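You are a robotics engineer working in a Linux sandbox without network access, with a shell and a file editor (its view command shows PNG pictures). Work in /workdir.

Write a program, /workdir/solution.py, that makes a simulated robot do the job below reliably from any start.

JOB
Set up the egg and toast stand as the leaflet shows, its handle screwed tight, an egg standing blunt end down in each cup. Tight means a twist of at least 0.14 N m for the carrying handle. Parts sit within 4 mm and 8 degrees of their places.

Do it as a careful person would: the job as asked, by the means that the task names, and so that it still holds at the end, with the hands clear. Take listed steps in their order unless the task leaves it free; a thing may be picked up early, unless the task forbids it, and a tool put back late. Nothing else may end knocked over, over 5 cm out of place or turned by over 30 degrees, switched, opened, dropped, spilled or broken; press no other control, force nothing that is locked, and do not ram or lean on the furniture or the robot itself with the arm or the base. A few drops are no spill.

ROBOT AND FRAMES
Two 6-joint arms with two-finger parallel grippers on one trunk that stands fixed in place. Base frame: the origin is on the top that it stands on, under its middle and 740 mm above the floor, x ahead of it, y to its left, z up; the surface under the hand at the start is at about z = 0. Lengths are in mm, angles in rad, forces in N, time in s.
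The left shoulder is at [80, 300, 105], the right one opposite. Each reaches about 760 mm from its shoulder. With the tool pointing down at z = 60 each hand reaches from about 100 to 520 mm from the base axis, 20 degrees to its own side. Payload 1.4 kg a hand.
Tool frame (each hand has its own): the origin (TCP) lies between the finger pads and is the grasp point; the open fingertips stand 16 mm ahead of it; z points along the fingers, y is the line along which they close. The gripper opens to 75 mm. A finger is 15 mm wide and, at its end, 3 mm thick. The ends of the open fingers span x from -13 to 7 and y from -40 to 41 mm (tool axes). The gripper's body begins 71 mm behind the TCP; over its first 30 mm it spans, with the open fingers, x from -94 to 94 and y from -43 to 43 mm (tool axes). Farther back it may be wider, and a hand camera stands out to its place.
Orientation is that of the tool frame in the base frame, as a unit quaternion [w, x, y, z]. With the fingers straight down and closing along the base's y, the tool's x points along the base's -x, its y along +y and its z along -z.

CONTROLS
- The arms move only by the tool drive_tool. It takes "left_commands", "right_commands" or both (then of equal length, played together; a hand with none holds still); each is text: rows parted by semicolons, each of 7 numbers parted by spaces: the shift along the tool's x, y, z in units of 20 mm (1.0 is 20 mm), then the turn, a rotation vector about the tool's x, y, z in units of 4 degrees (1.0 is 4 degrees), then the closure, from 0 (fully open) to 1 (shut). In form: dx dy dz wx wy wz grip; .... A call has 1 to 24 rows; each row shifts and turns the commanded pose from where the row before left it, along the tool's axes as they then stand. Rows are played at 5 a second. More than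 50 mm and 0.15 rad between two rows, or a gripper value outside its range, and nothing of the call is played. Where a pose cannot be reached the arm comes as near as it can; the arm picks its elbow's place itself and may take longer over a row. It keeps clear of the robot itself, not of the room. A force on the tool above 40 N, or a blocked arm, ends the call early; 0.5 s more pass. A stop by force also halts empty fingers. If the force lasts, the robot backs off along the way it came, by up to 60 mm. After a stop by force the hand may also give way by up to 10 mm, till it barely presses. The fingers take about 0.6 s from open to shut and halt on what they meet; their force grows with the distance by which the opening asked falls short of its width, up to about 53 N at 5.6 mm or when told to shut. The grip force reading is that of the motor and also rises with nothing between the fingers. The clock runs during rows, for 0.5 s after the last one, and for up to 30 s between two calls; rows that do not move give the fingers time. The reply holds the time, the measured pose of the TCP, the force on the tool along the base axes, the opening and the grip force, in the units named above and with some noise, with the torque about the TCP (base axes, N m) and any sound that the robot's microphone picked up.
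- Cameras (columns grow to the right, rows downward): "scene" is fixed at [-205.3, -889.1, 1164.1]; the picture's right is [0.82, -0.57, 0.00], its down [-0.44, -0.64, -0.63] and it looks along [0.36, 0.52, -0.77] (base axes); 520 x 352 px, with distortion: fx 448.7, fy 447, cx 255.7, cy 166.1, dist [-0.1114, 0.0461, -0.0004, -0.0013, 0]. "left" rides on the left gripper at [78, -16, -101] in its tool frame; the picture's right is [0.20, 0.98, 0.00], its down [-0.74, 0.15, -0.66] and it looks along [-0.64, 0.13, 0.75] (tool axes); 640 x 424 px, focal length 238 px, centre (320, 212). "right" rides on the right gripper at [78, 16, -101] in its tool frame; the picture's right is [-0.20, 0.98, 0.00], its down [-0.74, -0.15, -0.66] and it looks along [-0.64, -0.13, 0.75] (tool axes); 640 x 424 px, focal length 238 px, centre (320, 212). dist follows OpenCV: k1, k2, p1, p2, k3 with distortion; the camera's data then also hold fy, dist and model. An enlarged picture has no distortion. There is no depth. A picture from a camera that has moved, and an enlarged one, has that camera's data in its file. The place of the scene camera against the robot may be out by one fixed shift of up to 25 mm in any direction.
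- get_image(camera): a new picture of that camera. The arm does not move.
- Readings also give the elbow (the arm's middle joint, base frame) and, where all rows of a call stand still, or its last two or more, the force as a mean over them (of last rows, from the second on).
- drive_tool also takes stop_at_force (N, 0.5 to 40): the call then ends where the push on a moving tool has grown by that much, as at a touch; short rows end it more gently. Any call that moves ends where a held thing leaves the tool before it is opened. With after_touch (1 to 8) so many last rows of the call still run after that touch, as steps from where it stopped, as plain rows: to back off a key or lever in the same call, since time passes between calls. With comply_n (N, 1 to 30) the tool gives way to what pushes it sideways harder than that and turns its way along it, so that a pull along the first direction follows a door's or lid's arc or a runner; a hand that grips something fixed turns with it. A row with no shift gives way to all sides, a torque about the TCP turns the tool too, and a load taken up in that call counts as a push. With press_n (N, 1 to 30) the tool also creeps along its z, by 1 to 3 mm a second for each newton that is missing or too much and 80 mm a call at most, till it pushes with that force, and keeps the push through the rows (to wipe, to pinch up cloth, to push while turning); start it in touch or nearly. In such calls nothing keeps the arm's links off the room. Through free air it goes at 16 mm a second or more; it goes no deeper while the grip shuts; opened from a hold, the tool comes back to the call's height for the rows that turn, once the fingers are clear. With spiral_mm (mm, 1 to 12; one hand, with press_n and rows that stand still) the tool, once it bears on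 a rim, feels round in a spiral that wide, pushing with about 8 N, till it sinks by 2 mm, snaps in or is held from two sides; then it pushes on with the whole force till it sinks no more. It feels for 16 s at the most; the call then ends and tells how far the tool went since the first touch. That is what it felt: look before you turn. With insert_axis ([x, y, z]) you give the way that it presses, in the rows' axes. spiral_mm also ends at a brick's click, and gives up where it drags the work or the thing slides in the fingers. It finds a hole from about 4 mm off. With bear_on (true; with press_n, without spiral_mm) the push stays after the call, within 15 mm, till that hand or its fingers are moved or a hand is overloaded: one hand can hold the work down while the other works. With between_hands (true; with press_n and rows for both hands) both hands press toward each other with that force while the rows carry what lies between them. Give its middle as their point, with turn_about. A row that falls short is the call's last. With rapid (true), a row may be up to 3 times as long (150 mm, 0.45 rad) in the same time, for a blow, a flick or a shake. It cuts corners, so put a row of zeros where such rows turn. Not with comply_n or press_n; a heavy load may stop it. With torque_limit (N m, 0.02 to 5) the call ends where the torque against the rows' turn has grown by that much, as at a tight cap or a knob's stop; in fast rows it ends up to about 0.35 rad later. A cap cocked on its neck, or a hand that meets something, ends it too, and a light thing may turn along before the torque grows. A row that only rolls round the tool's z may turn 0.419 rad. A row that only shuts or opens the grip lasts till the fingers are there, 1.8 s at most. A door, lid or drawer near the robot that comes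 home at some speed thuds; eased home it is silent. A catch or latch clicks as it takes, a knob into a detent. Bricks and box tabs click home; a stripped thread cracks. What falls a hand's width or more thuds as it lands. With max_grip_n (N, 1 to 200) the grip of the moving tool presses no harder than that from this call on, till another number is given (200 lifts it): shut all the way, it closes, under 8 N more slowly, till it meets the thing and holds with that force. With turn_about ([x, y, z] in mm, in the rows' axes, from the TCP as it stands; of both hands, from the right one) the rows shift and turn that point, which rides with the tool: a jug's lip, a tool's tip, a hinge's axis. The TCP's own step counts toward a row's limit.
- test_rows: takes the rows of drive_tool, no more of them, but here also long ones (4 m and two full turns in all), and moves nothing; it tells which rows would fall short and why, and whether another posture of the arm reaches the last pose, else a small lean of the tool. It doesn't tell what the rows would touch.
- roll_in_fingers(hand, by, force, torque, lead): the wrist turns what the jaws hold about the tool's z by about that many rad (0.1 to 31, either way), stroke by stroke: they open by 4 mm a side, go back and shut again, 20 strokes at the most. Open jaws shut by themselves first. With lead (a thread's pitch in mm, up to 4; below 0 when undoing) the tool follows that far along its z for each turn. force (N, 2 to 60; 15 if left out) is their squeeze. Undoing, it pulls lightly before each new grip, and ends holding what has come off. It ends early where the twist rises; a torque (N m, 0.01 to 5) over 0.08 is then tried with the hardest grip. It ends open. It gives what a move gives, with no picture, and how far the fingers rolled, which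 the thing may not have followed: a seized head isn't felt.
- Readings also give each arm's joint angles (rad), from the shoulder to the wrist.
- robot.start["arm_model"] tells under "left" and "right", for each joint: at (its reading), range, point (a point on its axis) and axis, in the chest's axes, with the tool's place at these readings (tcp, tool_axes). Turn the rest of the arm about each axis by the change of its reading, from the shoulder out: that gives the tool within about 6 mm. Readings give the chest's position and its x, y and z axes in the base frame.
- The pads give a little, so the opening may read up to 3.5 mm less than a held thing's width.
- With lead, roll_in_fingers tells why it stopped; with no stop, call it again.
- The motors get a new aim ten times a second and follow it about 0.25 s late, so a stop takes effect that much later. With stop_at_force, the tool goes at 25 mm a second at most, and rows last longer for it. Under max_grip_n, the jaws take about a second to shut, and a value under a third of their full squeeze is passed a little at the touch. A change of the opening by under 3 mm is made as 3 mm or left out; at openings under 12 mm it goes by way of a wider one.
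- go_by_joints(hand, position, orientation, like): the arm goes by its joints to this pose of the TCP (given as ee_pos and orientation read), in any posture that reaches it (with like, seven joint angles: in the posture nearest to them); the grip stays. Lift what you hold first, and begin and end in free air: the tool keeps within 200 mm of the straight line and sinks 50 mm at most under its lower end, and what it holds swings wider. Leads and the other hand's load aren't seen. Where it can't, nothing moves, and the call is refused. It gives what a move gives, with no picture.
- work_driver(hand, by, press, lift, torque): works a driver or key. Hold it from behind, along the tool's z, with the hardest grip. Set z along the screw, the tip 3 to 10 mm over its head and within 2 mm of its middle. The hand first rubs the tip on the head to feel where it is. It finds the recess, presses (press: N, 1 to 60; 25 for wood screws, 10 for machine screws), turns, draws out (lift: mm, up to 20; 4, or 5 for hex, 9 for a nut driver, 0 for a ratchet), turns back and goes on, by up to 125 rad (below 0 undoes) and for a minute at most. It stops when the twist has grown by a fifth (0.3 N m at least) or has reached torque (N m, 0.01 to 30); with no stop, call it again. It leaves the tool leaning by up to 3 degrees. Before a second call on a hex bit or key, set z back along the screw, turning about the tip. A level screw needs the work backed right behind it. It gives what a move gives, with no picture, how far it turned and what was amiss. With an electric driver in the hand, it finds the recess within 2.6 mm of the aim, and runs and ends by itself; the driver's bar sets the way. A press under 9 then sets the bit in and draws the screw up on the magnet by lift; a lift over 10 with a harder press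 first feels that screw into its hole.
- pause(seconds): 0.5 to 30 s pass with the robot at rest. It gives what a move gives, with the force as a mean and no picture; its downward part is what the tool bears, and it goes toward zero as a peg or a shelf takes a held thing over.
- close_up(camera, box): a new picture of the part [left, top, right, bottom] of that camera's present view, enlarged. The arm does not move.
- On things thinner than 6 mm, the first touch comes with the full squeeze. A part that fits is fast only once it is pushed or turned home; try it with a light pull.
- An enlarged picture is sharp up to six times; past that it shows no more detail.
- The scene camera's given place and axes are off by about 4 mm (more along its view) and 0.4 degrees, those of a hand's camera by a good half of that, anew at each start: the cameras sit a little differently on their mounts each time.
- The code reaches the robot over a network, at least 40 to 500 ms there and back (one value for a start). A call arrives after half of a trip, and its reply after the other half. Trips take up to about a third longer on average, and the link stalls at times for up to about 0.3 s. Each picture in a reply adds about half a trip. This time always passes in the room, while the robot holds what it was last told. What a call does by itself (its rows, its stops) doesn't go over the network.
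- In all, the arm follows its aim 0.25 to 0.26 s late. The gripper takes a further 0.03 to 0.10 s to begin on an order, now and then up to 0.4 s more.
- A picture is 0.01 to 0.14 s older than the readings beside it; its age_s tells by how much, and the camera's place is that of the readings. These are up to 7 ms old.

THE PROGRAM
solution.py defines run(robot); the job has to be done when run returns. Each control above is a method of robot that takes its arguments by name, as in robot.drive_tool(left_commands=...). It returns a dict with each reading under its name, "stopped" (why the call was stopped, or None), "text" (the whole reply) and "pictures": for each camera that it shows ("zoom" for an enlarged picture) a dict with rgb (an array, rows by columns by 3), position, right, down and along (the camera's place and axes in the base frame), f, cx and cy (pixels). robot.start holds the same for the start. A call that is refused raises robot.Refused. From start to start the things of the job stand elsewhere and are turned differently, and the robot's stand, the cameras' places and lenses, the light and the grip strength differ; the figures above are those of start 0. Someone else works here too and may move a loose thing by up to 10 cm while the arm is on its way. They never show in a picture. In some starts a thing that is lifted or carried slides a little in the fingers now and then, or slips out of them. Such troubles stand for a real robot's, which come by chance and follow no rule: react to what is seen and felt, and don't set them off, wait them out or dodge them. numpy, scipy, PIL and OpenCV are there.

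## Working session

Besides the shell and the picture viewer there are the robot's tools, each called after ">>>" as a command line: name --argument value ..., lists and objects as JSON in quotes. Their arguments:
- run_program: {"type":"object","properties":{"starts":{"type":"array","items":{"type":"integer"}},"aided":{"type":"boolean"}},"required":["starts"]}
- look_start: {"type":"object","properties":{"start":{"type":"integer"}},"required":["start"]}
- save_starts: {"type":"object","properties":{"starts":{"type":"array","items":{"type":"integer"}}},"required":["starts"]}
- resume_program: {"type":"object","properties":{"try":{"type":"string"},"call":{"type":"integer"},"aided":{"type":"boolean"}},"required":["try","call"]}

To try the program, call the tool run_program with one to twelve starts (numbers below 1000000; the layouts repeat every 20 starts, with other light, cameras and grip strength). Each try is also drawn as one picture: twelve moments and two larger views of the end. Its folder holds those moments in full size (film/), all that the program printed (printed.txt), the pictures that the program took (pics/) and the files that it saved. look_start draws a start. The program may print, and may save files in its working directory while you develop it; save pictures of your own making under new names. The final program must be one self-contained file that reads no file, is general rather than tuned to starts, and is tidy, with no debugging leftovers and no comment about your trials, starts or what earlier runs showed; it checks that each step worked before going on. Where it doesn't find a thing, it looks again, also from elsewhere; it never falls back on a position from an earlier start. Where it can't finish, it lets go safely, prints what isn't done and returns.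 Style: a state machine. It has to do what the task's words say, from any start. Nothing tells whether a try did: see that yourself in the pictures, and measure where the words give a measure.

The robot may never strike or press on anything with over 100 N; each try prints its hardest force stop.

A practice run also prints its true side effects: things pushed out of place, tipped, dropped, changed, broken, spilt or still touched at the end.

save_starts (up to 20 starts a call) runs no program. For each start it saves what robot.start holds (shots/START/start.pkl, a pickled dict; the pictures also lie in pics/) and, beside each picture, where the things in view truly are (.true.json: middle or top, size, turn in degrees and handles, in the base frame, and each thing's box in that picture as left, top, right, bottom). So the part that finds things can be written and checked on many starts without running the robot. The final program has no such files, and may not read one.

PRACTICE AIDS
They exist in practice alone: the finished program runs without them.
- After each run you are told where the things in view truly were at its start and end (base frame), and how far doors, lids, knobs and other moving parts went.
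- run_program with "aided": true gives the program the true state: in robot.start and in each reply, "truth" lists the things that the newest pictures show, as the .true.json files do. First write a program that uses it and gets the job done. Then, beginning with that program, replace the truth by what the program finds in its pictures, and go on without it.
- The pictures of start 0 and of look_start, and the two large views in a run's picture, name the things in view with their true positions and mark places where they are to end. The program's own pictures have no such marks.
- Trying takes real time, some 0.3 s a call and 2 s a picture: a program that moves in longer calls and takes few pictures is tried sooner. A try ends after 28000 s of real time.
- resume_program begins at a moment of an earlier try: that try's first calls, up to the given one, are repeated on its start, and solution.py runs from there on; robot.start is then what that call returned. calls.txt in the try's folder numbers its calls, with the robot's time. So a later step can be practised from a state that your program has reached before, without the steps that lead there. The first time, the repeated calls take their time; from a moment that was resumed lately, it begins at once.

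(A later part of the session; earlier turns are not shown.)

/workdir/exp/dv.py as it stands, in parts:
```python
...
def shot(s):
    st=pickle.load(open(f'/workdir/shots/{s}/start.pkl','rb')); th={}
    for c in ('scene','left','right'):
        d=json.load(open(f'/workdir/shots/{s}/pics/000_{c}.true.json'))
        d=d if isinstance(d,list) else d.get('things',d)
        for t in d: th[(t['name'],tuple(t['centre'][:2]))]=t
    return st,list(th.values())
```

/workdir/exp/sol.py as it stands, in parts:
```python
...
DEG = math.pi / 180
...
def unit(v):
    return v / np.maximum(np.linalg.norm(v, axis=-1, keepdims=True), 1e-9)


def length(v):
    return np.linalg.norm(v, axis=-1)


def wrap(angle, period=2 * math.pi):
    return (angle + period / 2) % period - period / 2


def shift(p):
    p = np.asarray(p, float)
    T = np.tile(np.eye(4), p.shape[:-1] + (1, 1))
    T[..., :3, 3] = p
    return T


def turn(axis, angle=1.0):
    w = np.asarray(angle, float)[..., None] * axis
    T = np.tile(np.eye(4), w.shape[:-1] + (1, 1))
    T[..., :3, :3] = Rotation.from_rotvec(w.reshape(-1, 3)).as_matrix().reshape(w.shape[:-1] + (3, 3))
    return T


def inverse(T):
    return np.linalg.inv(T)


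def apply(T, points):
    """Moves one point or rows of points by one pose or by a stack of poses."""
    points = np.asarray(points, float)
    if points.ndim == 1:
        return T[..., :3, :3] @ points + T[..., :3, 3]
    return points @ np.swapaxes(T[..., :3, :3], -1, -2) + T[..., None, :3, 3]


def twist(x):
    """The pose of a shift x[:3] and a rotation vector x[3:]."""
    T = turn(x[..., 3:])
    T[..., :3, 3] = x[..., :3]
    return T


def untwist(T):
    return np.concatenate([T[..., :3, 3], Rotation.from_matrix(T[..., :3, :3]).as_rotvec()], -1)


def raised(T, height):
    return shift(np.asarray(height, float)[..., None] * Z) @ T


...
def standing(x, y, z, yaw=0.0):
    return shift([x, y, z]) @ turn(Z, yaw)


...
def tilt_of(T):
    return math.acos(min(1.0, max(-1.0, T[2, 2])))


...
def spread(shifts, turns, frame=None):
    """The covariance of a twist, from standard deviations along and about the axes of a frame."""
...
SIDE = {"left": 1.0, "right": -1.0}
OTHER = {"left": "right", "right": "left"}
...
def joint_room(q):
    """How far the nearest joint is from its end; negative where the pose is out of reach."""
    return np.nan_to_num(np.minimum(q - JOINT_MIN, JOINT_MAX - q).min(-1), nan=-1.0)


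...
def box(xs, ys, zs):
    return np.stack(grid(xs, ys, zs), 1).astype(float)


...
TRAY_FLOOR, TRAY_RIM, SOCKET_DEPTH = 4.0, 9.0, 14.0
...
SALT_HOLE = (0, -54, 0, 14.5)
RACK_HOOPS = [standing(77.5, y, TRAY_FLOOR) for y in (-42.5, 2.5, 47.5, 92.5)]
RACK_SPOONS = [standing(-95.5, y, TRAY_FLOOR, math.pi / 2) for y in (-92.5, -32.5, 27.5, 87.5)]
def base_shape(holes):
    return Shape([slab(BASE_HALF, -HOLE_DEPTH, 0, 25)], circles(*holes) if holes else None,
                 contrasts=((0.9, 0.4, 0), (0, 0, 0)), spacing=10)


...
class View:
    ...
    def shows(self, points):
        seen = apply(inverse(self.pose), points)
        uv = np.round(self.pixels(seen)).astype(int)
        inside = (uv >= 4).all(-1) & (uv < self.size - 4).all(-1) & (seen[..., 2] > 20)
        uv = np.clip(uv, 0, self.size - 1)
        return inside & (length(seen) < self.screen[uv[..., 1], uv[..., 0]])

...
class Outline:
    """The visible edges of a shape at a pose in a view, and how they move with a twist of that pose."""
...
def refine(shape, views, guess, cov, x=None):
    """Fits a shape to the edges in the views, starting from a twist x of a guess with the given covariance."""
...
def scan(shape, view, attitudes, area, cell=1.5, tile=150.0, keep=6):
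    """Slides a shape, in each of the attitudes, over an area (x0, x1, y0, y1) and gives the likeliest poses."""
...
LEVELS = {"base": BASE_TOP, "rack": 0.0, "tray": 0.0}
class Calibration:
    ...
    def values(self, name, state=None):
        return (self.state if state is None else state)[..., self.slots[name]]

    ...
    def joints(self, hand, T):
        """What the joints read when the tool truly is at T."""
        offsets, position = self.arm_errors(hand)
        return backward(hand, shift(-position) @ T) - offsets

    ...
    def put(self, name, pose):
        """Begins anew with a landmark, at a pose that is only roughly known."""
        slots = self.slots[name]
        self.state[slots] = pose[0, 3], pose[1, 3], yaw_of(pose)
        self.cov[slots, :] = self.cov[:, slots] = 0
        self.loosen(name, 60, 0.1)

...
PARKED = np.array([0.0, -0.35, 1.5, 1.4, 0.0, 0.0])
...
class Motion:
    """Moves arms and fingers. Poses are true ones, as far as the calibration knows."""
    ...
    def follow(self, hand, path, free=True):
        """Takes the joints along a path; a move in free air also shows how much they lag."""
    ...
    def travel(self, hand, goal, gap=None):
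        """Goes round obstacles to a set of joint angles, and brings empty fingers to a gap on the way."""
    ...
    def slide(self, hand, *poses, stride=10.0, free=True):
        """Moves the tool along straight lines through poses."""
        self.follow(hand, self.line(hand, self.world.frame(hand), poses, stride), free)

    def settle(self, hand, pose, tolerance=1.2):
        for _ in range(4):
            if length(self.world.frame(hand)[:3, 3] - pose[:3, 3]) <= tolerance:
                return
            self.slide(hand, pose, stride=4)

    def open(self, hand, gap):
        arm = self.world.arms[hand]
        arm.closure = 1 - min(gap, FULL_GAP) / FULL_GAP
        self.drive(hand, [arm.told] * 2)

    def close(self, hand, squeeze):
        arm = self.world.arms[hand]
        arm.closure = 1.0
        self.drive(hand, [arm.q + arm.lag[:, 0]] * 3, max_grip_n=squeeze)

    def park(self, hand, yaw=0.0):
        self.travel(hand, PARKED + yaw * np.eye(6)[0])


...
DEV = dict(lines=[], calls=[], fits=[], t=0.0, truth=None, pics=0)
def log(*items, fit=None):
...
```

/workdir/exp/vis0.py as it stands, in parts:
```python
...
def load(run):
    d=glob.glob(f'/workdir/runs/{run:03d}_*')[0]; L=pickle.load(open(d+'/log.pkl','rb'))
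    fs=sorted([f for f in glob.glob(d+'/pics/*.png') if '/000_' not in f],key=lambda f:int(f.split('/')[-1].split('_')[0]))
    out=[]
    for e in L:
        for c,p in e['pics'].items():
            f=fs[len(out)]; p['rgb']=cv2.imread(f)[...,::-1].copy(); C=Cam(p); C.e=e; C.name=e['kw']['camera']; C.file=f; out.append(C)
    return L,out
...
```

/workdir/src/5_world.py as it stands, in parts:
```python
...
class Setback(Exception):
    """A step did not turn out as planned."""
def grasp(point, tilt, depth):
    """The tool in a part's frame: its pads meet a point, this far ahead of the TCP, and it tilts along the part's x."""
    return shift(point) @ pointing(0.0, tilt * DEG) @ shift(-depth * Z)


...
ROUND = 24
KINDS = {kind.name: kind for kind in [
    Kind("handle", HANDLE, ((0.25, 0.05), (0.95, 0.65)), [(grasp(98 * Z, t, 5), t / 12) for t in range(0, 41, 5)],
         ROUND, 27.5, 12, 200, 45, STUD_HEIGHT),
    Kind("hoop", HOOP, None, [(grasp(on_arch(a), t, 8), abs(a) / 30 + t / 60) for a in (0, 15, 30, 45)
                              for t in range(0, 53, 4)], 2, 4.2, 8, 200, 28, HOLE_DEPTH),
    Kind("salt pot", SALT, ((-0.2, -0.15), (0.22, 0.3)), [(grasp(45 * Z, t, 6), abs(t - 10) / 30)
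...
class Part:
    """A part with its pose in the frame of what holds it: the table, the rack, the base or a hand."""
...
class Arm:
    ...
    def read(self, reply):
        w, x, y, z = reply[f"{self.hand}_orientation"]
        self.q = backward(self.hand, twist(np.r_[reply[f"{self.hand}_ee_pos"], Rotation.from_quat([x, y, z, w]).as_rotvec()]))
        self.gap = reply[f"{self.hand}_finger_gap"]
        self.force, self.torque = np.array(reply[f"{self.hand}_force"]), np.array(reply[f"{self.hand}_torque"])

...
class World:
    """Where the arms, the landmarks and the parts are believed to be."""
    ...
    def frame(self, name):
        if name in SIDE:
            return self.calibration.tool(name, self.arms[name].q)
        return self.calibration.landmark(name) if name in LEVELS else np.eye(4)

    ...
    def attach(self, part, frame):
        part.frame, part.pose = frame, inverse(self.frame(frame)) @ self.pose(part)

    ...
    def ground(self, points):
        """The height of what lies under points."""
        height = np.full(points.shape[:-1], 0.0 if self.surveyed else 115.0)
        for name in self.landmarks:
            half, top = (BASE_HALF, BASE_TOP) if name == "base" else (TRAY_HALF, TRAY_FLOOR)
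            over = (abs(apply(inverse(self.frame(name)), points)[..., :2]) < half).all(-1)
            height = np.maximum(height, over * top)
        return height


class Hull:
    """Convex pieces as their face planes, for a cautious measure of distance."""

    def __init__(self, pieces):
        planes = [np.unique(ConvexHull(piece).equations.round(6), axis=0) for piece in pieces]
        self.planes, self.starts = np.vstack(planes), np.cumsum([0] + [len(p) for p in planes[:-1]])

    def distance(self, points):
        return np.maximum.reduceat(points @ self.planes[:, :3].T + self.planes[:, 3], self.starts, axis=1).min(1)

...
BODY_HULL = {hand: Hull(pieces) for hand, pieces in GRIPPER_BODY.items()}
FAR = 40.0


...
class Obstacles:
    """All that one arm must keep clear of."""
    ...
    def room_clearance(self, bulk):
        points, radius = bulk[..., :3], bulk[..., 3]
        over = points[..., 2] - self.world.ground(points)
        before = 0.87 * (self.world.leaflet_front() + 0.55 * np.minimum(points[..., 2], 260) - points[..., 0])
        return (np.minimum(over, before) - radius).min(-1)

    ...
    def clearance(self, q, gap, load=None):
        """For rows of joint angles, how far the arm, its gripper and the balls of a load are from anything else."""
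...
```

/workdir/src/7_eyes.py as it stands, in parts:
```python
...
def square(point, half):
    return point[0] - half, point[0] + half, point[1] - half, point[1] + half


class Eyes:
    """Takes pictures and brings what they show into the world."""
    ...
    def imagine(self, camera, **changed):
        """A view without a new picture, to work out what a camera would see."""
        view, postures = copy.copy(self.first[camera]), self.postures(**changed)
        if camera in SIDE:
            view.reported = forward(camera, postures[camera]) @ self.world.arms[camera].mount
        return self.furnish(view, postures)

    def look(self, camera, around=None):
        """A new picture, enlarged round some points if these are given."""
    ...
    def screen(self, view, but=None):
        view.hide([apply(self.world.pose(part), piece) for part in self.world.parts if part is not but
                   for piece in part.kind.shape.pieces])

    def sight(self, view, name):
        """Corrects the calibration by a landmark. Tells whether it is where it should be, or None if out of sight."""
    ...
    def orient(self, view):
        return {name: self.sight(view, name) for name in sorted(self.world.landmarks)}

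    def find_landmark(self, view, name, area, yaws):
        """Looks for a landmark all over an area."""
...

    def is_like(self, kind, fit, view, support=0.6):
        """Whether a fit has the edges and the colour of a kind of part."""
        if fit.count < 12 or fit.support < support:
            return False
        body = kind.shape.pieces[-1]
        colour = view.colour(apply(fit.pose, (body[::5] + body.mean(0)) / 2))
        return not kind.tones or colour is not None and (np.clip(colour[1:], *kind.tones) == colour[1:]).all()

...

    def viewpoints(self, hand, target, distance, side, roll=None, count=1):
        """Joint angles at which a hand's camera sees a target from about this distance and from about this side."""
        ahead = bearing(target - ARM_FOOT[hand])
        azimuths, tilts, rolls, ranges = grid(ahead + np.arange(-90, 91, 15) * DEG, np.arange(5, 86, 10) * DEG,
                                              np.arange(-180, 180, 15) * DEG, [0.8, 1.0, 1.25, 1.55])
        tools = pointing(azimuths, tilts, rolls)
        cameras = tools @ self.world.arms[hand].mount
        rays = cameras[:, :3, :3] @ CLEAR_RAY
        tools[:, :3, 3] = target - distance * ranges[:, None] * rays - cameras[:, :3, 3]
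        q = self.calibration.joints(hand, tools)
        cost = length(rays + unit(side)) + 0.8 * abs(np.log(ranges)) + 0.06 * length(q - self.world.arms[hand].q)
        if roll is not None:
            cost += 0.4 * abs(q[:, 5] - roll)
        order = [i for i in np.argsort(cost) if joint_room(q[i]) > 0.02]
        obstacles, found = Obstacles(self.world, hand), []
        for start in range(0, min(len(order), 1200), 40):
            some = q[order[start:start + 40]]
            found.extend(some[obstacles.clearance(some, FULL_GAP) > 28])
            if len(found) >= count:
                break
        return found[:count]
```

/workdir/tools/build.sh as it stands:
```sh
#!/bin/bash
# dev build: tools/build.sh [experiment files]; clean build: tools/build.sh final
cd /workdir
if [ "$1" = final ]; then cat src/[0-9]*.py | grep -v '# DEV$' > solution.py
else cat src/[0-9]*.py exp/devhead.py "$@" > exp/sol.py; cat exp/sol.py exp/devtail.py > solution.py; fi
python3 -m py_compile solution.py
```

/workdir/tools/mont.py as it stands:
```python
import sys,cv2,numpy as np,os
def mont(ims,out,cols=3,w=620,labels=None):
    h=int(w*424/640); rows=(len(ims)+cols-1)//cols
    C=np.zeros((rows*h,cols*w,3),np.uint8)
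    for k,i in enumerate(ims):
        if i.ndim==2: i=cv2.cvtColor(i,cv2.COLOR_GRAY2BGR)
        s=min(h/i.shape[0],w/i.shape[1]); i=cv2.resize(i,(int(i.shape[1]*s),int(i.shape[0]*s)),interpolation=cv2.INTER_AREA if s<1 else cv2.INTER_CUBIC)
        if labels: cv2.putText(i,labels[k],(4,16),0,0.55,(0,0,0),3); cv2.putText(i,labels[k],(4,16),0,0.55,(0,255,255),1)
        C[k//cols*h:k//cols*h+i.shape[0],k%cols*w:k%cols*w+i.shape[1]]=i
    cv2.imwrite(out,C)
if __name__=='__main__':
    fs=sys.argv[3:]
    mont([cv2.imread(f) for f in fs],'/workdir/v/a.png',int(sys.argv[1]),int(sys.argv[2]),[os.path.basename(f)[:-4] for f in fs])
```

View /workdir/v/a.png

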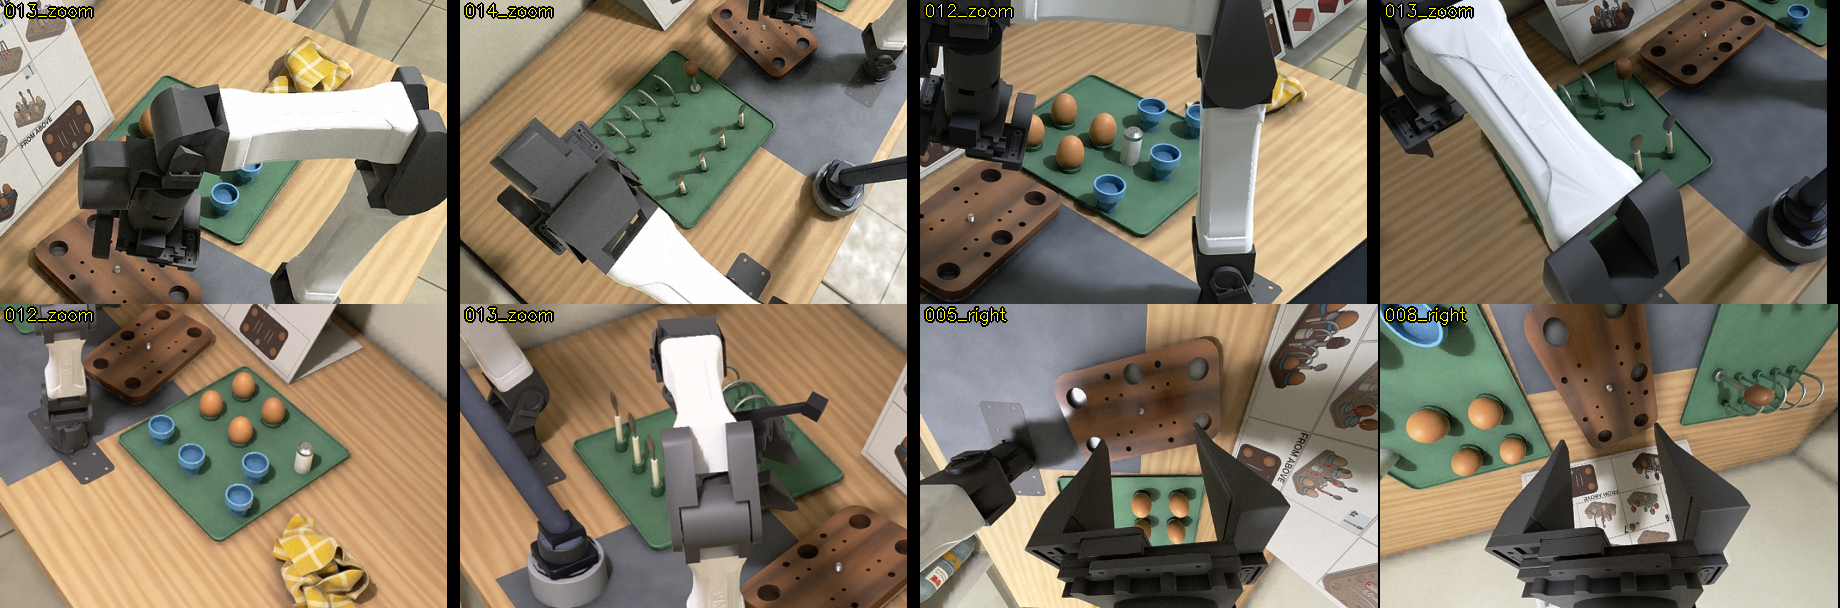

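```bash
cd /workdir && python3 - <<'EOF'
p='src/7_eyes.py'; s=open(p).read()
a=s.index('    def is_like('); b=s.index('    def viewpoints(')
s=s[:a]+'''    def face_base(self, view):
        """Turns the base's frame round if the salt pot's hole shows on its other side. Tells if the view settles that."""
        hole = base_shape([SALT_HOLE])
        hole.spacing = np.inf
        self.screen(view)
        here, opposite = (refine(hole, [view], self.world.frame("base") @ turn(Z, yaw), spread(0.5, 0.002), np.zeros(6))
                          for yaw in (0, math.pi))
        log("face", here.support, here.count, opposite.support, opposite.count)  # DEV
        if min(here.count, opposite.count) < 24 or abs(here.support - opposite.support) < 0.4:
            return False
        if opposite.support > here.support:
            self.calibration.state[self.calibration.slots["base"][2]] += math.pi
        return True

    def is_like(self, kind, fit, view):
        """Whether a fit has the colour of a kind of part."""
        body = kind.shape.pieces[-1]
        colour = view.colour(apply(fit.pose, (body[::5] + body.mean(0)) / 2))
        return not kind.tones or colour is not None and (np.clip(colour[1:], *kind.tones) == colour[1:]).all()

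    def find_standing(self, view, kind, area):
        """Fits of upright parts of a kind in an area, other than those already known, the clearest first."""
        self.screen(view)
        fits = []
        for _, pose in scan(kind.shape, view, [standing(0, 0, TRAY_FLOOR)], area, tile=90, keep=12):
            pose[2, 3] = self.world.ground(pose[:3, 3])
            fit = refine(kind.shape, [view], pose, spread([3, 3, 0.7], 0.01), np.zeros(6))
            taken = [self.world.pose(part) for part in self.world.parts] + [other.pose for other in fits]
            if (fit.support >= 0.76 and self.is_like(kind, fit, view) and Outline(kind.shape, fit.pose, view).share > 0.55
                    and all(length((T - fit.pose)[:2, 3]) > 24 for T in taken)):
                log("found", kind.name, view.camera, fit.pose[:3, 3], fit.support, fit=(fit, [view]))  # DEV
                fits.append(fit)
        return sorted(fits, key=lambda fit: -fit.support)

    def refit(self, part, views, doubt, support=0.5):
        """Corrects a part's pose. Tells whether it is about where it should be, or None if it is out of sight."""
        pose = self.world.pose(part)
        shape = part.kind.shape.above(self.world.sunk(part))
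        for view in views:
            view.pose = self.calibration.camera(view)
            self.screen(view, but=part)
        fit = refine(shape, views, pose, doubt)
        log("refit", part.kind.name, part.frame, fit.x[:3], 1000 * fit.x[3:], fit.supports, fit.counts.tolist(), "sd", np.sqrt(np.diag(fit.cov))[:3], fit=(fit, views))  # DEV
        if fit.count < 15:
            return None
        if fit.support >= support:
            part.pose, part.doubt = part.pose @ twist(fit.x), fit.cov
        return fit.support >= support

'''+s[b:]
open(p,'w').write(s)
p='src/5_world.py'; s=open(p).read()
s=s.replace('''        height = np.full(points.shape[:-1], 0.0 if self.surveyed else 115.0)
''','''        height = np.zeros(points.shape[:-1])
''')
s=s.replace('''        over = points[..., 2] - self.world.ground(points)
''','''        over = points[..., 2] - (self.world.ground(points) if self.world.surveyed else TALLEST)
''')
s=s.replace("FAR = 40.0\n","FAR, TALLEST = 40.0, 115.0\n")
s=s.replace('''        return height

''','''        return height

    def sunk(self, part):
        """How much of a part's lower end a socket, a hole or a cup hides."""
        foot = self.pose(part)[:3, 3]
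        if part.frame == "rack":
            return SOCKET_DEPTH
        if part.kind.name == "egg" and part.frame == "base":
            return part.kind.entry + 3
        return float(self.ground(foot)) - foot[2] - 1

''',1)
open(p,'w').write(s)
EOF
cat > src/8_hands.py <<'EOF'
# ---------------------------------------------------------------- handling parts

HOVER = 2.5


class Hands:
    """Picks parts up and puts them into their seats."""

    def __init__(self, world, motion, eyes):
        self.world, self.motion, self.eyes, self.calibration = world, motion, eyes, world.calibration

    def costs(self, hand, part, tools, slack):
        """How awkward it is to take or leave a part with the tool at each of these poses; infinite if impossible."""
        kind, costs = part.kind, np.full(len(tools), np.inf)
        low, half, high = (self.calibration.joints(hand, raised(tools, kind.headroom * k)) for k in (0, 0.5, 1))
        room = np.minimum(joint_room(low), joint_room(high))
        able = np.flatnonzero(room > 0.03)
        if len(able):
            obstacles = Obstacles(self.world, hand, ignoring=[part], other_arm=False)
            clear = np.min([obstacles.clearance(q[able], kind.width + 2 * slack) for q in (low, half, high)], axis=0)
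            awkward = 3 * np.exp(-room[able] / 0.05) + 6 * np.exp(-clear / 5) + abs(low[able, 4]) + 0.1 * abs(low[able, 5])
            costs[able] = np.where(clear > -1, awkward, np.inf)
        return costs

    def plan(self, hand, part, goal):
        """The cost of the best grasp that suits both where a part is and where it goes, and that grasp."""
        kind, best = part.kind, (np.inf, None)
        for held, cost in kind.grasps:
            if cost < best[0]:
                grasps = turn(Z, np.arange(kind.turns) * 2 * math.pi / kind.turns) @ held
                taking = self.costs(hand, part, self.world.pose(part) @ grasps, kind.slack)
                cost += taking.min() + self.costs(hand, part, goal @ grasps, 4).min()
                best = min(best, (cost, grasps[taking.argmin()]), key=lambda item: item[0])
        return best

    def spot(self, hand, part, distance):
        """Looks whether a part is still where it was, and where exactly."""
        view = self.eyes.look(hand)
        self.eyes.orient(view)
        lean = 0.05 if part.frame == "rack" or part.kind.name == "egg" else 0.01
        return self.eyes.refit(part, [view], spread([distance, distance, 0.7], lean))

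    def pick(self, hand, part, held):
        """Takes a part with a grasp and lifts it. Tells whether the part was there."""
        kind, world, motion = part.kind, self.world, self.motion
        above = self.calibration.joints(hand, raised(world.pose(part) @ held, kind.headroom))
        motion.travel(hand, above, gap=kind.width + 2 * kind.slack)
        if not self.spot(hand, part, 4):
            return False
        motion.slide(hand, raised(world.pose(part) @ held, kind.headroom - 5), world.pose(part) @ held)
        if not self.spot(hand, part, 2):
            motion.slide(hand, raised(world.frame(hand), kind.headroom))
            return False
        motion.settle(hand, world.pose(part) @ held, 1.5)
        world.attach(part, hand)
        motion.close(hand, kind.squeeze)
        log("gripped", kind.name, world.arms[hand].gap, untwist(part.pose @ held)[:3])  # DEV
        self.centre(part)
        self.check_grip(hand)
        motion.slide(hand, raised(world.frame(hand), kind.headroom - 3), stride=7, free=False)
        self.check_grip(hand)
        return True

    def centre(self, part):
        """The closing fingers bring a part's axis into their middle plane, and a flat part's face too."""
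        pose = part.pose
        square_on = unit(np.cross(np.cross(pose[:3, 2], Y), pose[:3, 2]))
        facing = square_on if part.kind.turns == ROUND else pose[:3, 1] * np.sign(pose[1, 1])
        pose = turn(np.cross(facing, Y)) @ pose
        part.pose = shift(-pose[1, 3] * Y) @ pose
        part.doubt = self.slip(part, 1.0)

    def slip(self, part, size):
        """The covariance of a part's sliding in the fingers."""
        wobble = 0.06 if part.kind.name == "egg" else 0.015
        return size ** 2 * spread([1.5, 0.6, 1.2], [wobble, 0.05, wobble], inverse(part.pose))

    def check_grip(self, hand):
        kind = self.world.held(hand).kind
        if abs(self.world.arms[hand].gap - kind.width) > 2.2 + 0.06 * kind.width:
            raise Setback(f"the {kind.name} is not in the fingers")

    def gauge(self, hand, seat, slip=0.3):
        """Measures the held part against the base, with each camera that sees the seat."""
        part, world, eyes = self.world.held(hand), self.world, self.eyes
        mouth = world.frame("base") @ seat.pose @ shift(seat.kind.entry * Z)
        around = np.vstack([apply(mouth, box((-45, 45), (-45, 45), [0])), apply(world.pose(part), part.kind.shape.corners)])
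        views = []
        for camera in (hand, OTHER[hand], "scene"):
            view = eyes.imagine(camera)
            eyes.screen(view, but=part)
            if camera == hand or Outline(part.kind.shape, world.pose(part), view).share > 0.35:
                view = eyes.look(camera, around)
                seen = eyes.sight(view, "base")
                if seen:
                    views.append(view)
                elif camera == hand:
                    raise Setback("the base is not where it was")
        if not any(eyes.refit(part, views, part.doubt + self.slip(part, size)) for size in (slip, 3.0)):
            raise Setback(f"the {part.kind.name} does not show in the fingers")

    def aim(self, hand, seat):
        """Of the turns in which the held part fits its seat, the one that suits the arm best."""
        part = self.world.held(hand)
        goals = seat.pose @ turn(Z, np.arange(part.kind.turns) * 2 * math.pi / part.kind.turns)
        costs = self.costs(hand, part, self.world.frame("base") @ goals @ inverse(part.pose), 4)
        if not np.isfinite(costs.min()):
            raise Setback(f"the {part.kind.name} cannot be seated as it is held")
        return goals[costs.argmin()]

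    def tool_for(self, hand, goal, height):
        """The tool's pose that holds the part this high over its goal on the base."""
        return raised(self.world.frame("base") @ goal @ inverse(self.world.held(hand).pose), height)

    def offset(self, hand, goal):
        """The held part's twist from its goal."""
        return untwist(inverse(self.world.frame("base") @ goal) @ self.world.pose(self.world.held(hand)))

    def miss(self, hand, goal):
        """How far the held part's feet are beside their holes."""
        x = self.offset(hand, goal)
        return math.hypot(x[0], abs(x[1]) + (30 * abs(x[5]) if self.world.held(hand).kind.name == "hoop" else 0))

    def carry(self, hand, seat):
        """Brings the held part over its seat, and gives its goal there."""
        goal = self.aim(hand, seat)
        self.motion.travel(hand, self.calibration.joints(hand, self.tool_for(hand, goal, seat.kind.entry + 14)))
        self.check_grip(hand)
        self.gauge(hand, seat, 1.0)
        return goal

    def line_up(self, hand, goal, height, tolerance):
        """Comes down to a height over the goal till the joints, which move in little jerks, stop near enough."""
        for attempt in range(6):
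            self.motion.slide(hand, self.tool_for(hand, goal, height + 5), self.tool_for(hand, goal, height), stride=3)
            log("  lined", self.offset(hand, goal)[:3], 1000 * self.offset(hand, goal)[3:])  # DEV
            if self.miss(hand, goal) < tolerance * (1 + attempt / 6):
                return

    def insert(self, hand, seat, goal):
        """Lowers the held part into the mouth of its seat, anew where it meets the rim."""
        entry = seat.kind.entry
        for attempt in range(12):
            self.line_up(hand, goal, entry + HOVER, 0.5)
            self.gauge(hand, seat)
            log("hover", self.offset(hand, goal)[:3], 1000 * self.offset(hand, goal)[3:])  # DEV
            if self.miss(hand, goal) > 0.9 + 0.05 * attempt:
                continue
            self.motion.slide(hand, self.tool_for(hand, goal, entry - 6), stride=2, free=False)
            log("tap", self.offset(hand, goal)[:3], 1000 * self.offset(hand, goal)[3:], self.world.arms[hand].force)  # DEV
            if self.offset(hand, goal)[2] < entry - 3:
                return
        raise Setback(f"the {seat.kind.name} does not go in")

    def release(self, hand, frame):
        """Lets the held part go and draws the fingers up from it."""
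        part = self.world.held(hand)
        self.world.attach(part, frame)
        self.motion.open(hand, part.kind.width + 9)
        self.motion.slide(hand, raised(self.world.frame(hand), part.kind.headroom))


EOF
cat > src/9_job.py <<'EOF'
# ---------------------------------------------------------------- the job

LOOSE = {"handle": "rack", "egg": "tray", "cup": "tray", "salt pot": "tray"}


class Job:
    """The state machine. Each state is a method that returns the next one."""

    def __init__(self, robot):
        self.robot, self.world = robot, World(robot.start)
        self.motion, self.eyes = Motion(robot, self.world), Eyes(robot, self.world)
        self.hands = Hands(self.world, self.motion, self.eyes)

    def missing(self, name):
        wanted = sum(seat.kind.name == name for seat in self.world.seats)
        return wanted - sum(part.kind.name == name for part in self.world.parts)

    def harvest(self, view):
        """Notes the missing parts that a view shows."""
        for name, home in LOOSE.items():
            if self.missing(name):
                fits = self.eyes.find_standing(view, KINDS[name], square(self.world.frame(home)[:3, 3], 380))
                self.world.parts += [Part(KINDS[name], "table", fit.pose) for fit in fits[:self.missing(name)]]

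    def view_from(self, hand, target, distance, side=Z, roll=None):
        for q in self.eyes.viewpoints(hand, target, distance, side, roll):
            self.motion.travel(hand, q)
        view = self.eyes.look(hand)
        self.eyes.orient(view)
        return view

    def survey(self):
        world, eyes, motion = self.world, self.eyes, self.motion
        scene = eyes.first["scene"]
        eyes.find_landmark(scene, "rack", (120, 500, -150, 330), np.arange(-24, 25, 3) * DEG)
        eyes.find_landmark(scene, "tray", (120, 500, -750, -300), np.arange(-24, 25, 3) * DEG)
        motion.park("left")
        middle = (world.frame("rack")[:3, 3] + world.frame("tray")[:3, 3]) / 2
        world.parts += [Part(KINDS["hoop"], "rack", T) for T in RACK_HOOPS] + [Part(KINDS["spoon"], "rack", T) for T in RACK_SPOONS]
        faced, views = False, []
        for roll in (1.3, 0, -1.3):
            view = self.view_from("right", world.frame("base")[:3, 3] if "base" in world.landmarks else middle, 300, Z, roll)
            if "base" in world.landmarks or eyes.find_landmark(view, "base", square(middle, 180), np.arange(0, 360, 3) * DEG):
                faced = faced or eyes.face_base(view)
            views.append(view)
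        for name in ("tray", "rack"):
            view = eyes.look("scene", apply(world.frame(name), box((-300, 190), (-200, 200), (0, 100))))
            eyes.orient(view)
            self.harvest(view)
        for view in views[::-1]:
            self.harvest(view)
        for spot in ([-60, 0, 0], [-280, 0, 0], [60, 0, 0], [-60, -150, 0]):
            if any(self.missing(name) for name in LOOSE):
                self.harvest(self.view_from("right", apply(world.frame("tray"), spot), 300))
        log("missing", [self.missing(name) for name in LOOSE])  # DEV
        world.surveyed = True
EOF
cat > exp/e7.py <<'EOF'
def run(robot):
    job = Job(robot); DEV['job'] = job; world, motion, eyes, hands = job.world, job.motion, job.eyes, job.hands
    job.survey()
    seat = world.seats[0]; part = next(p for p in world.parts if p.kind is seat.kind); h = "right"; arm = world.arms[h]
    cost, held = hands.plan(h, part, world.frame("base") @ seat.pose); log("plan", cost, 180 - tilt_of(held) / DEG)
    if not hands.pick(h, part, held): return
    goal = hands.carry(h, seat)
    for k in range(4):
        hands.line_up(h, goal, 12.5, 0.5); hands.gauge(h, seat); log("hover", hands.offset(h, goal)[:3], 1000 * hands.offset(h, goal)[3:])
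        if hands.miss(h, goal) < 0.8: break
    def st(n): log(n, hands.offset(h, goal)[:3], 1000 * hands.offset(h, goal)[3:], "F", arm.force, "T", arm.torque, "lag", 1000 * (arm.told - arm.q))
    st("before")
    for d in (6, 2, -2):
        motion.slide(h, hands.tool_for(h, goal, d), stride=2, free=False); st("down %d" % d)
    hands.gauge(h, seat); st("gauged")
    for k in range(10):
        g = goal @ turn(Z, -0.3)
        if joint_room(world.calibration.joints(h, hands.tool_for(h, g, 6))) < 0: break
        poses = [hands.tool_for(h, goal @ turn(Z, -a), 1) for a in (0.1, 0.2, 0.3)]; goal = g
        motion.follow(h, world.calibration.joints(h, np.array(poses)), free=False); st("turn")
    hands.gauge(h, seat); st("gauged")
    hands.release(h, "base"); seat.part = part
    view = eyes.look(h); eyes.orient(view); eyes.refit(part, [view], spread([1, 1, 3], 0.05)); log("final", untwist(part.pose))
EOF
tools/build.sh exp/e7.py && python3 tools/dry.py 4 2>&1 | tail -12
```

```text
18 33s missing [0, 1, 2, 0]
Traceback (most recent call last):
  File "/workdir/tools/dry.py", line 25, in <module>
    try: sol.run(Recorder(R(int(sys.argv[1]) if sys.argv[1:] else 4)))
         ~~~~~~~^^^^^^^^^^^^^^^^^^^^^^^^^^^^^^^^^^^^^^^^^^^^^^^^^^^^^^
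  File "/workdir/exp/sol.py", line 1513, in run
    cost, held = hands.plan(h, part, world.frame("base") @ seat.pose); log("plan", cost, 180 - tilt_of(held) / DEG)
                                                                                               ~~~~~~~^^^^^^
  File "/workdir/exp/sol.py", line 87, in tilt_of
    return math.acos(min(1.0, max(-1.0, T[2, 2])))
                                        ~^^^^^^
TypeError: 'NoneType' object is not subscriptable
```

```bash
cd /workdir && cat > tools/tw.py <<'EOF'
# worlds from the saved truth
import sys; sys.path[:0]=['/workdir/exp','/workdir/tools']
from dv import *
import dry
def truth_job(s):
    st,th=shot(s); job=Job(dry.R(s)); w=job.world; e=job.eyes; sc=e.first['scene']
    try: data=pickle.load(open(f'/workdir/shots/{s}/tw.pkl','rb'))
    except FileNotFoundError:
        e.find_landmark(sc, "rack", (120, 500, -150, 330), np.arange(-24, 25, 3) * DEG)
        e.find_landmark(sc, "tray", (120, 500, -750, -300), np.arange(-24, 25, 3) * DEG)
        hoops=[t for t in th if 'hoop' in t['name']]; yaw=wrap((hoops[0]['yaw']+90)*DEG,math.pi)
        R=w.frame('rack'); best=None
        for H in RACK_HOOPS:
            T=standing(*hoops[0]['centre'][:2],4,yaw)@inverse(H); d=length((T-R)[:2,3])+sum(min(length((T@K)[:2,3]-t['centre'][:2]) for K in RACK_HOOPS+RACK_SPOONS) for t in th if 'hoop' in t['name'] or 'spoon' in t['name'])
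            if best is None or d<best[0]: best=(d,T)
        off=(best[1]-R)[:3,3]
        b=[t for t in th if 'base' in t['name'] or 'stand' in t['name'] and 'leaf' not in t['name']][0]
        data=dict(rack=best[1],tray=shift(off)@w.frame('tray'),base=standing(*b['centre'][:2],24,b['yaw']*DEG),parts=[])
        for t in th:
            for key,k in (('egg cup','cup'),('boiled','egg'),('salt','salt pot'),('handle','handle')):
                if key in t['name']: data['parts'].append((k,t['centre'][:2]))
        for k,lm,p in (('salt pot','tray',[100,-80,0]),('handle','rack',[39,-94,0])):
            if not any(n==k for n,_ in data['parts']):
                f=[f for v in e.first.values() for f in e.find_standing(v,KINDS[k],square(data[lm][:3,3],200))]
                data['parts'].append((k,f[0].pose[:2,3]+off[:2]*(f[0].count<0) if f else apply(data[lm],p)[:2]))
        pickle.dump(data,open(f'/workdir/shots/{s}/tw.pkl','wb'))
    w.calibration.state[:]=0
    for n in LEVELS: w.calibration.put(n,data[n]); w.landmarks.add(n)
    w.parts=[Part(KINDS["hoop"], "rack", T) for T in RACK_HOOPS] + [Part(KINDS["spoon"], "rack", T) for T in RACK_SPOONS]
    w.parts+=[Part(KINDS[k],'table',standing(*p,4)) for k,p in data['parts']]; w.surveyed=True
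    for a in w.arms.values(): a.q=a.told=PARKED
    return job
EOF
python3 -c "
import sys; sys.path[:0]=['tools']
from tw import *
st,th=shot(3); print(th[0]); print(sorted(set(t['name'] for t in th)))"
```

```text
{'name': 'cruet base', 'centre': [311.0, -292.0, 17.0], 'size': [246.0, 152.0, 34.0], 'yaw': 16.0, 'tilt': 0, 'foot_top_z': [0.0, 34.0], 'box': [457, 5, 640, 253]}
['boiled egg', 'cruet base', 'egg cup', 'egg spoon', 'toast hoop']
```

```bash
cd /workdir && cat > /tmp/t2.py <<'EOF'
import sys; sys.path[:0]=['/workdir/tools']
from tw import *
for s in range(20):
    job=truth_job(s); w=job.world; part=next(p for p in w.parts if p.kind.name=='handle'); t=time.time()
    out=[]
    for h in SIDE:
        c,g=job.hands.plan(h,part,w.frame('base')); out.append((h,round(c,1),None if g is None else round(180-tilt_of(g)/DEG)))
    f=lambda n:(w.calibration.values(n)*[1,1,1/DEG]).round().astype(int)
    print(s,'base',f('base'),'rack',f('rack'),'tray',f('tray'),'handle',part.pose[:2,3].round(),[(o[1].item() if o[2] is not None else '-',o[2]) for o in out],'%.1fs'%(time.time()-t))
EOF
python3 /tmp/t2.py
```

```text
0 base [ 367 -199  175] rack [355 122  -2] tray [ 361 -477   -1] handle [391.  27.] [('-', None), (1.8, 20)] 0.1s
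1 base [ 264 -287  176] rack [308   6   0] tray [ 315 -586    0] handle [ 355. -100.] [('-', None), (1.1, 10)] 0.1s
2 base [ 298 -197 -164] rack [280 123  -2] tray [ 288 -479    3] handle [316.  28.] [(3.7, 40), (1.4, 15)] 0.2s
3 base [ 311 -292   16] rack [366  18   0] tray [ 368 -586    0] handle [399. -90.] [('-', None), (1.2, 10)] 0.1s
4 base [ 338 -147    5] rack [358 112  -3] tray [ 367 -487    0] handle [392.  25.] [(3.4, 35), (1.8, 20)] 0.1s
5 base [ 389 -189  -66] rack [366 118   0] tray [ 364 -487    0] handle [411.  35.] [('-', None), (2.2, 25)] 0.1s
6 base [ 341 -132 -128] rack [366 168   0] tray [ 365 -438    0] handle [404.  74.] [(2.7, 30), (2.4, 25)] 0.1s
7 base [ 350 -270   -6] rack [356  68  -1] tray [ 353 -533    1] handle [393. -27.] [('-', None), (1.4, 15)] 0.1s
8 base [ 356 -228   -9] rack [366 118   0] tray [ 370 -490    0] handle [407.  35.] [('-', None), (2.0, 20)] 0.1s
9 base [ 279 -283  -92] rack [228  12   3] tray [ 265 -587    0] handle [272. -80.] [('-', None), (1.0, 5)] 0.2s
10 base [ 303 -200 -163] rack [361 109   1] tray [ 337 -471   -1] handle [402.  16.] [(3.7, 40), (1.8, 20)] 0.2s
11 base [ 303 -223   -3] rack [270  78   0] tray [ 289 -520   -1] handle [316. -11.] [('-', None), (1.1, 10)] 0.2s
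12 base [ 361 -252  177] rack [353  55  -2] tray [ 356 -538    2] handle [391. -30.] [('-', None), (1.4, 15)] 0.1s
13 base [ 332 -233  -14] rack [340  81  -4] tray [ 362 -534    1] handle [373. -15.] [('-', None), (1.3, 15)] 0.1s
14 base [ 297 -233 -105] rack [283  76  -2] tray [ 318 -537    0] handle [319. -19.] [('-', None), (1.0, 10)] 0.1s
15 base [ 312 -170 -155] rack [366 118   0] tray [ 366 -492    0] handle [404.  24.] [(3.2, 35), (1.8, 20)] 0.2s
16 base [ 303 -161    0] rack [328 102  -3] tray [ 360 -440    2] handle [371.  15.] [(3.4, 30), (1.5, 15)] 0.2s
17 base [ 391 -194  -85] rack [345 121  -8] tray [ 367 -490    0] handle [358.  16.] [('-', None), (1.4, 15)] 0.1s
18 base [ 313 -188  -12] rack [336 112  -8] tray [ 350 -479   -3] handle [362.  14.] [(3.8, 40), (1.4, 15)] 0.2s
19 base [ 339 -179  109] rack [316 118   0] tray [ 315 -492    0] handle [354.  24.] [(3.6, 40), (1.5, 15)] 0.2s
```

>>> run_program --starts '[11,0]' --aided true

```text
start 11: the program ran to its end; ended at 79 s after 49 calls; force stops 0; side effects: none; picture: runs/011_start11/film.png
truly, at the start (base frame, mm): cruet base middle [303.0, -223.0, 17.0], turned -3.0 degrees; toast hoop middle [348.0, 171.0, 47.0], turned -90.0 degrees; egg cup middle [198.0, -428.0, 25.0], turned -90.0 degrees; boiled egg middle [388.0, -432.0, 31.0], turned -90.0 degrees; egg spoon middle [175.0, 165.0, 57.0], turned -90.0 degrees; toast hoop middle [348.0, 126.0, 47.0], turned -90.0 degrees; egg cup middle [198.0, -511.0, 25.0], turned -90.0 degrees; boiled egg middle [310.0, -432.0, 31.0], turned -90.0 degrees; egg spoon middle [175.0, 105.0, 57.0], turned -90.0 degrees; toast hoop middle [349.0, 81.0, 47.0], turned -90.0 degrees; egg cup middle [189.0, -628.0, 25.0],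 turned 130.0 degrees; boiled egg middle [388.0, -512.0, 31.0], turned -90.0 degrees; egg spoon middle [176.0, 45.0, 57.0], turned -90.0 degrees; toast hoop middle [349.0, 36.0, 47.0], turned -90.0 degrees; egg cup middle [282.0, -599.0, 25.0], turned -90.0 degrees; boiled egg middle [310.0, -512.0, 31.0], turned -90.0 degrees
truly, at the end (base frame, mm): cruet base middle [303.0, -223.0, 17.0], turned -3.0 degrees; toast hoop middle [348.0, 171.0, 47.0], turned -90.0 degrees; egg cup middle [198.0, -428.0, 25.0], turned -90.0 degrees; boiled egg middle [388.0, -432.0, 31.0], turned -90.0 degrees; egg spoon middle [175.0, 165.0, 57.0], turned -90.0 degrees; toast hoop middle [348.0, 126.0, 47.0], turned -90.0 degrees; egg cup middle [198.0, -511.0, 25.0], turned -90.0 degrees; boiled egg middle [310.0, -432.0, 31.0], turned -90.0 degrees; egg spoon middle [175.0, 105.0, 57.0], turned -90.0 degrees; toast hoop middle [349.0, 81.0, 47.0], turned -90.0 degrees; egg cup middle [189.0, -628.0, 25.0], turned 130.0 degrees; boiled egg middle [388.0, -512.0, 31.0], turned -90.0 degrees; egg spoon middle [176.0, 45.0, 57.0], turned -90.0 degrees; toast hoop middle [349.0, 36.0, 47.0], turned -90.0 degrees; egg cup middle [282.0, -599.0, 25.0], turned -90.0 degrees; boiled egg middle [310.0, -512.0, 31.0], turned -90.0 degrees
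.part = part
    ~~~~~~~~~~~~~^^^^^^^^^^^
  File "solution.py", line 1409, in release
    self.motion.slide(hand, raised(self.world.frame(hand), part.kind.headroom))
    ~~~~~~~~~~~~~~~~~^^^^^^^^^^^^^^^^^^^^^^^^^^^^^^^^^^^^^^^^^^^^^^^^^^^^^^^^^^
  File "solution.py", line 1055, in slide
    self.follow(hand, self.line(hand, self.world.frame(hand), poses, stride), free)
    ~~~~~~~~~~~^^^^^^^^^^^^^^^^^^^^^^^^^^^^^^^^^^^^^^^^^^^^^^^^^^^^^^^^^^^^^^^^^^^^
  File "solution.py", line 1025, in follow
    raise Setback(f"the {hand} arm does not reach")
<run_path>.Setback: the right arm does not reach

start 0: the program ran to its end; ended at 60 s after 41 calls; force stops 0; side effects: none; picture: runs/011_start0/film.png
truly, at the start (base frame, mm): cruet base middle [367.0, -199.0, 17.0], turned 175.0 degrees; toast hoop middle [436.0, 212.0, 47.0], turned -92.0 degrees; egg cup middle [267.0, -386.0, 25.0], turned -92.0 degrees; boiled egg middle [457.0, -394.0, 31.0], turned -92.0 degrees; egg spoon middle [263.0, 213.0, 57.0], turned -92.0 degrees; toast hoop middle [435.0, 167.0, 47.0], turned -92.0 degrees; egg cup middle [265.0, -468.0, 25.0], turned -92.0 degrees; boiled egg middle [379.0, -392.0, 31.0], turned -92.0 degrees; egg spoon middle [261.0, 153.0, 57.0], turned -92.0 degrees; toast hoop middle [433.0, 122.0, 47.0], turned -92.0 degrees; egg cup middle [228.0, -562.0, 25.0], turned -155.0 degrees; boiled egg middle [455.0, -474.0, 31.0], turned -92.0 degrees; egg spoon middle [259.0, 93.0, 57.0], turned -92.0 degrees; toast hoop middle [432.0, 77.0, 47.0], turned -92.0 degrees; egg cup middle [323.0, -549.0, 25.0], turned -9.0 degrees; boiled egg middle [377.0, -472.0, 31.0], turned -92.0 degrees
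truly, at the end (base frame, mm): cruet base middle [367.0, -199.0, 17.0], turned 175.0 degrees; toast hoop middle [436.0, 212.0, 47.0], turned -92.0 degrees; egg cup middle [267.0, -386.0, 25.0], turned -92.0 degrees; boiled egg middle [457.0, -394.0, 31.0], turned -92.0 degrees; egg spoon middle [263.0, 213.0, 57.0], turned -92.0 degrees; toast hoop middle [435.0, 167.0, 47.0], turned -92.0 degrees; egg cup middle [265.0, -468.0, 25.0], turned -92.0 degrees; boiled egg middle [379.0, -392.0, 31.0], turned -92.0 degrees; egg spoon middle [261.0, 153.0, 57.0], turned -92.0 degrees; toast hoop middle [433.0, 122.0, 47.0], turned -92.0 degrees; egg cup middle [228.0, -562.0, 25.0], turned -155.0 degrees; boiled egg middle [455.0, -474.0, 31.0], turned -92.0 degrees; egg spoon middle [259.0, 93.0, 57.0], turned -92.0 degrees; toast hoop middle [432.0, 77.0, 47.0], turned -92.0 degrees; egg cup middle [323.0, -549.0, 25.0], turned -9.0 degrees; boiled egg middle [377.0, -472.0, 31.0], turned -92.0 degrees
.part = part
    ~~~~~~~~~~~~~^^^^^^^^^^^
  File "solution.py", line 1409, in release
    self.motion.slide(hand, raised(self.world.frame(hand), part.kind.headroom))
    ~~~~~~~~~~~~~~~~~^^^^^^^^^^^^^^^^^^^^^^^^^^^^^^^^^^^^^^^^^^^^^^^^^^^^^^^^^^
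  File "solution.py", line 1055, in slide
    self.follow(hand, self.line(hand, self.world.frame(hand), poses, stride), free)
    ~~~~~~~~~~~^^^^^^^^^^^^^^^^^^^^^^^^^^^^^^^^^^^^^^^^^^^^^^^^^^^^^^^^^^^^^^^^^^^^
  File "solution.py", line 1025, in follow
    raise Setback(f"the {hand} arm does not reach")
<run_path>.Setback: the right arm does not reach
```

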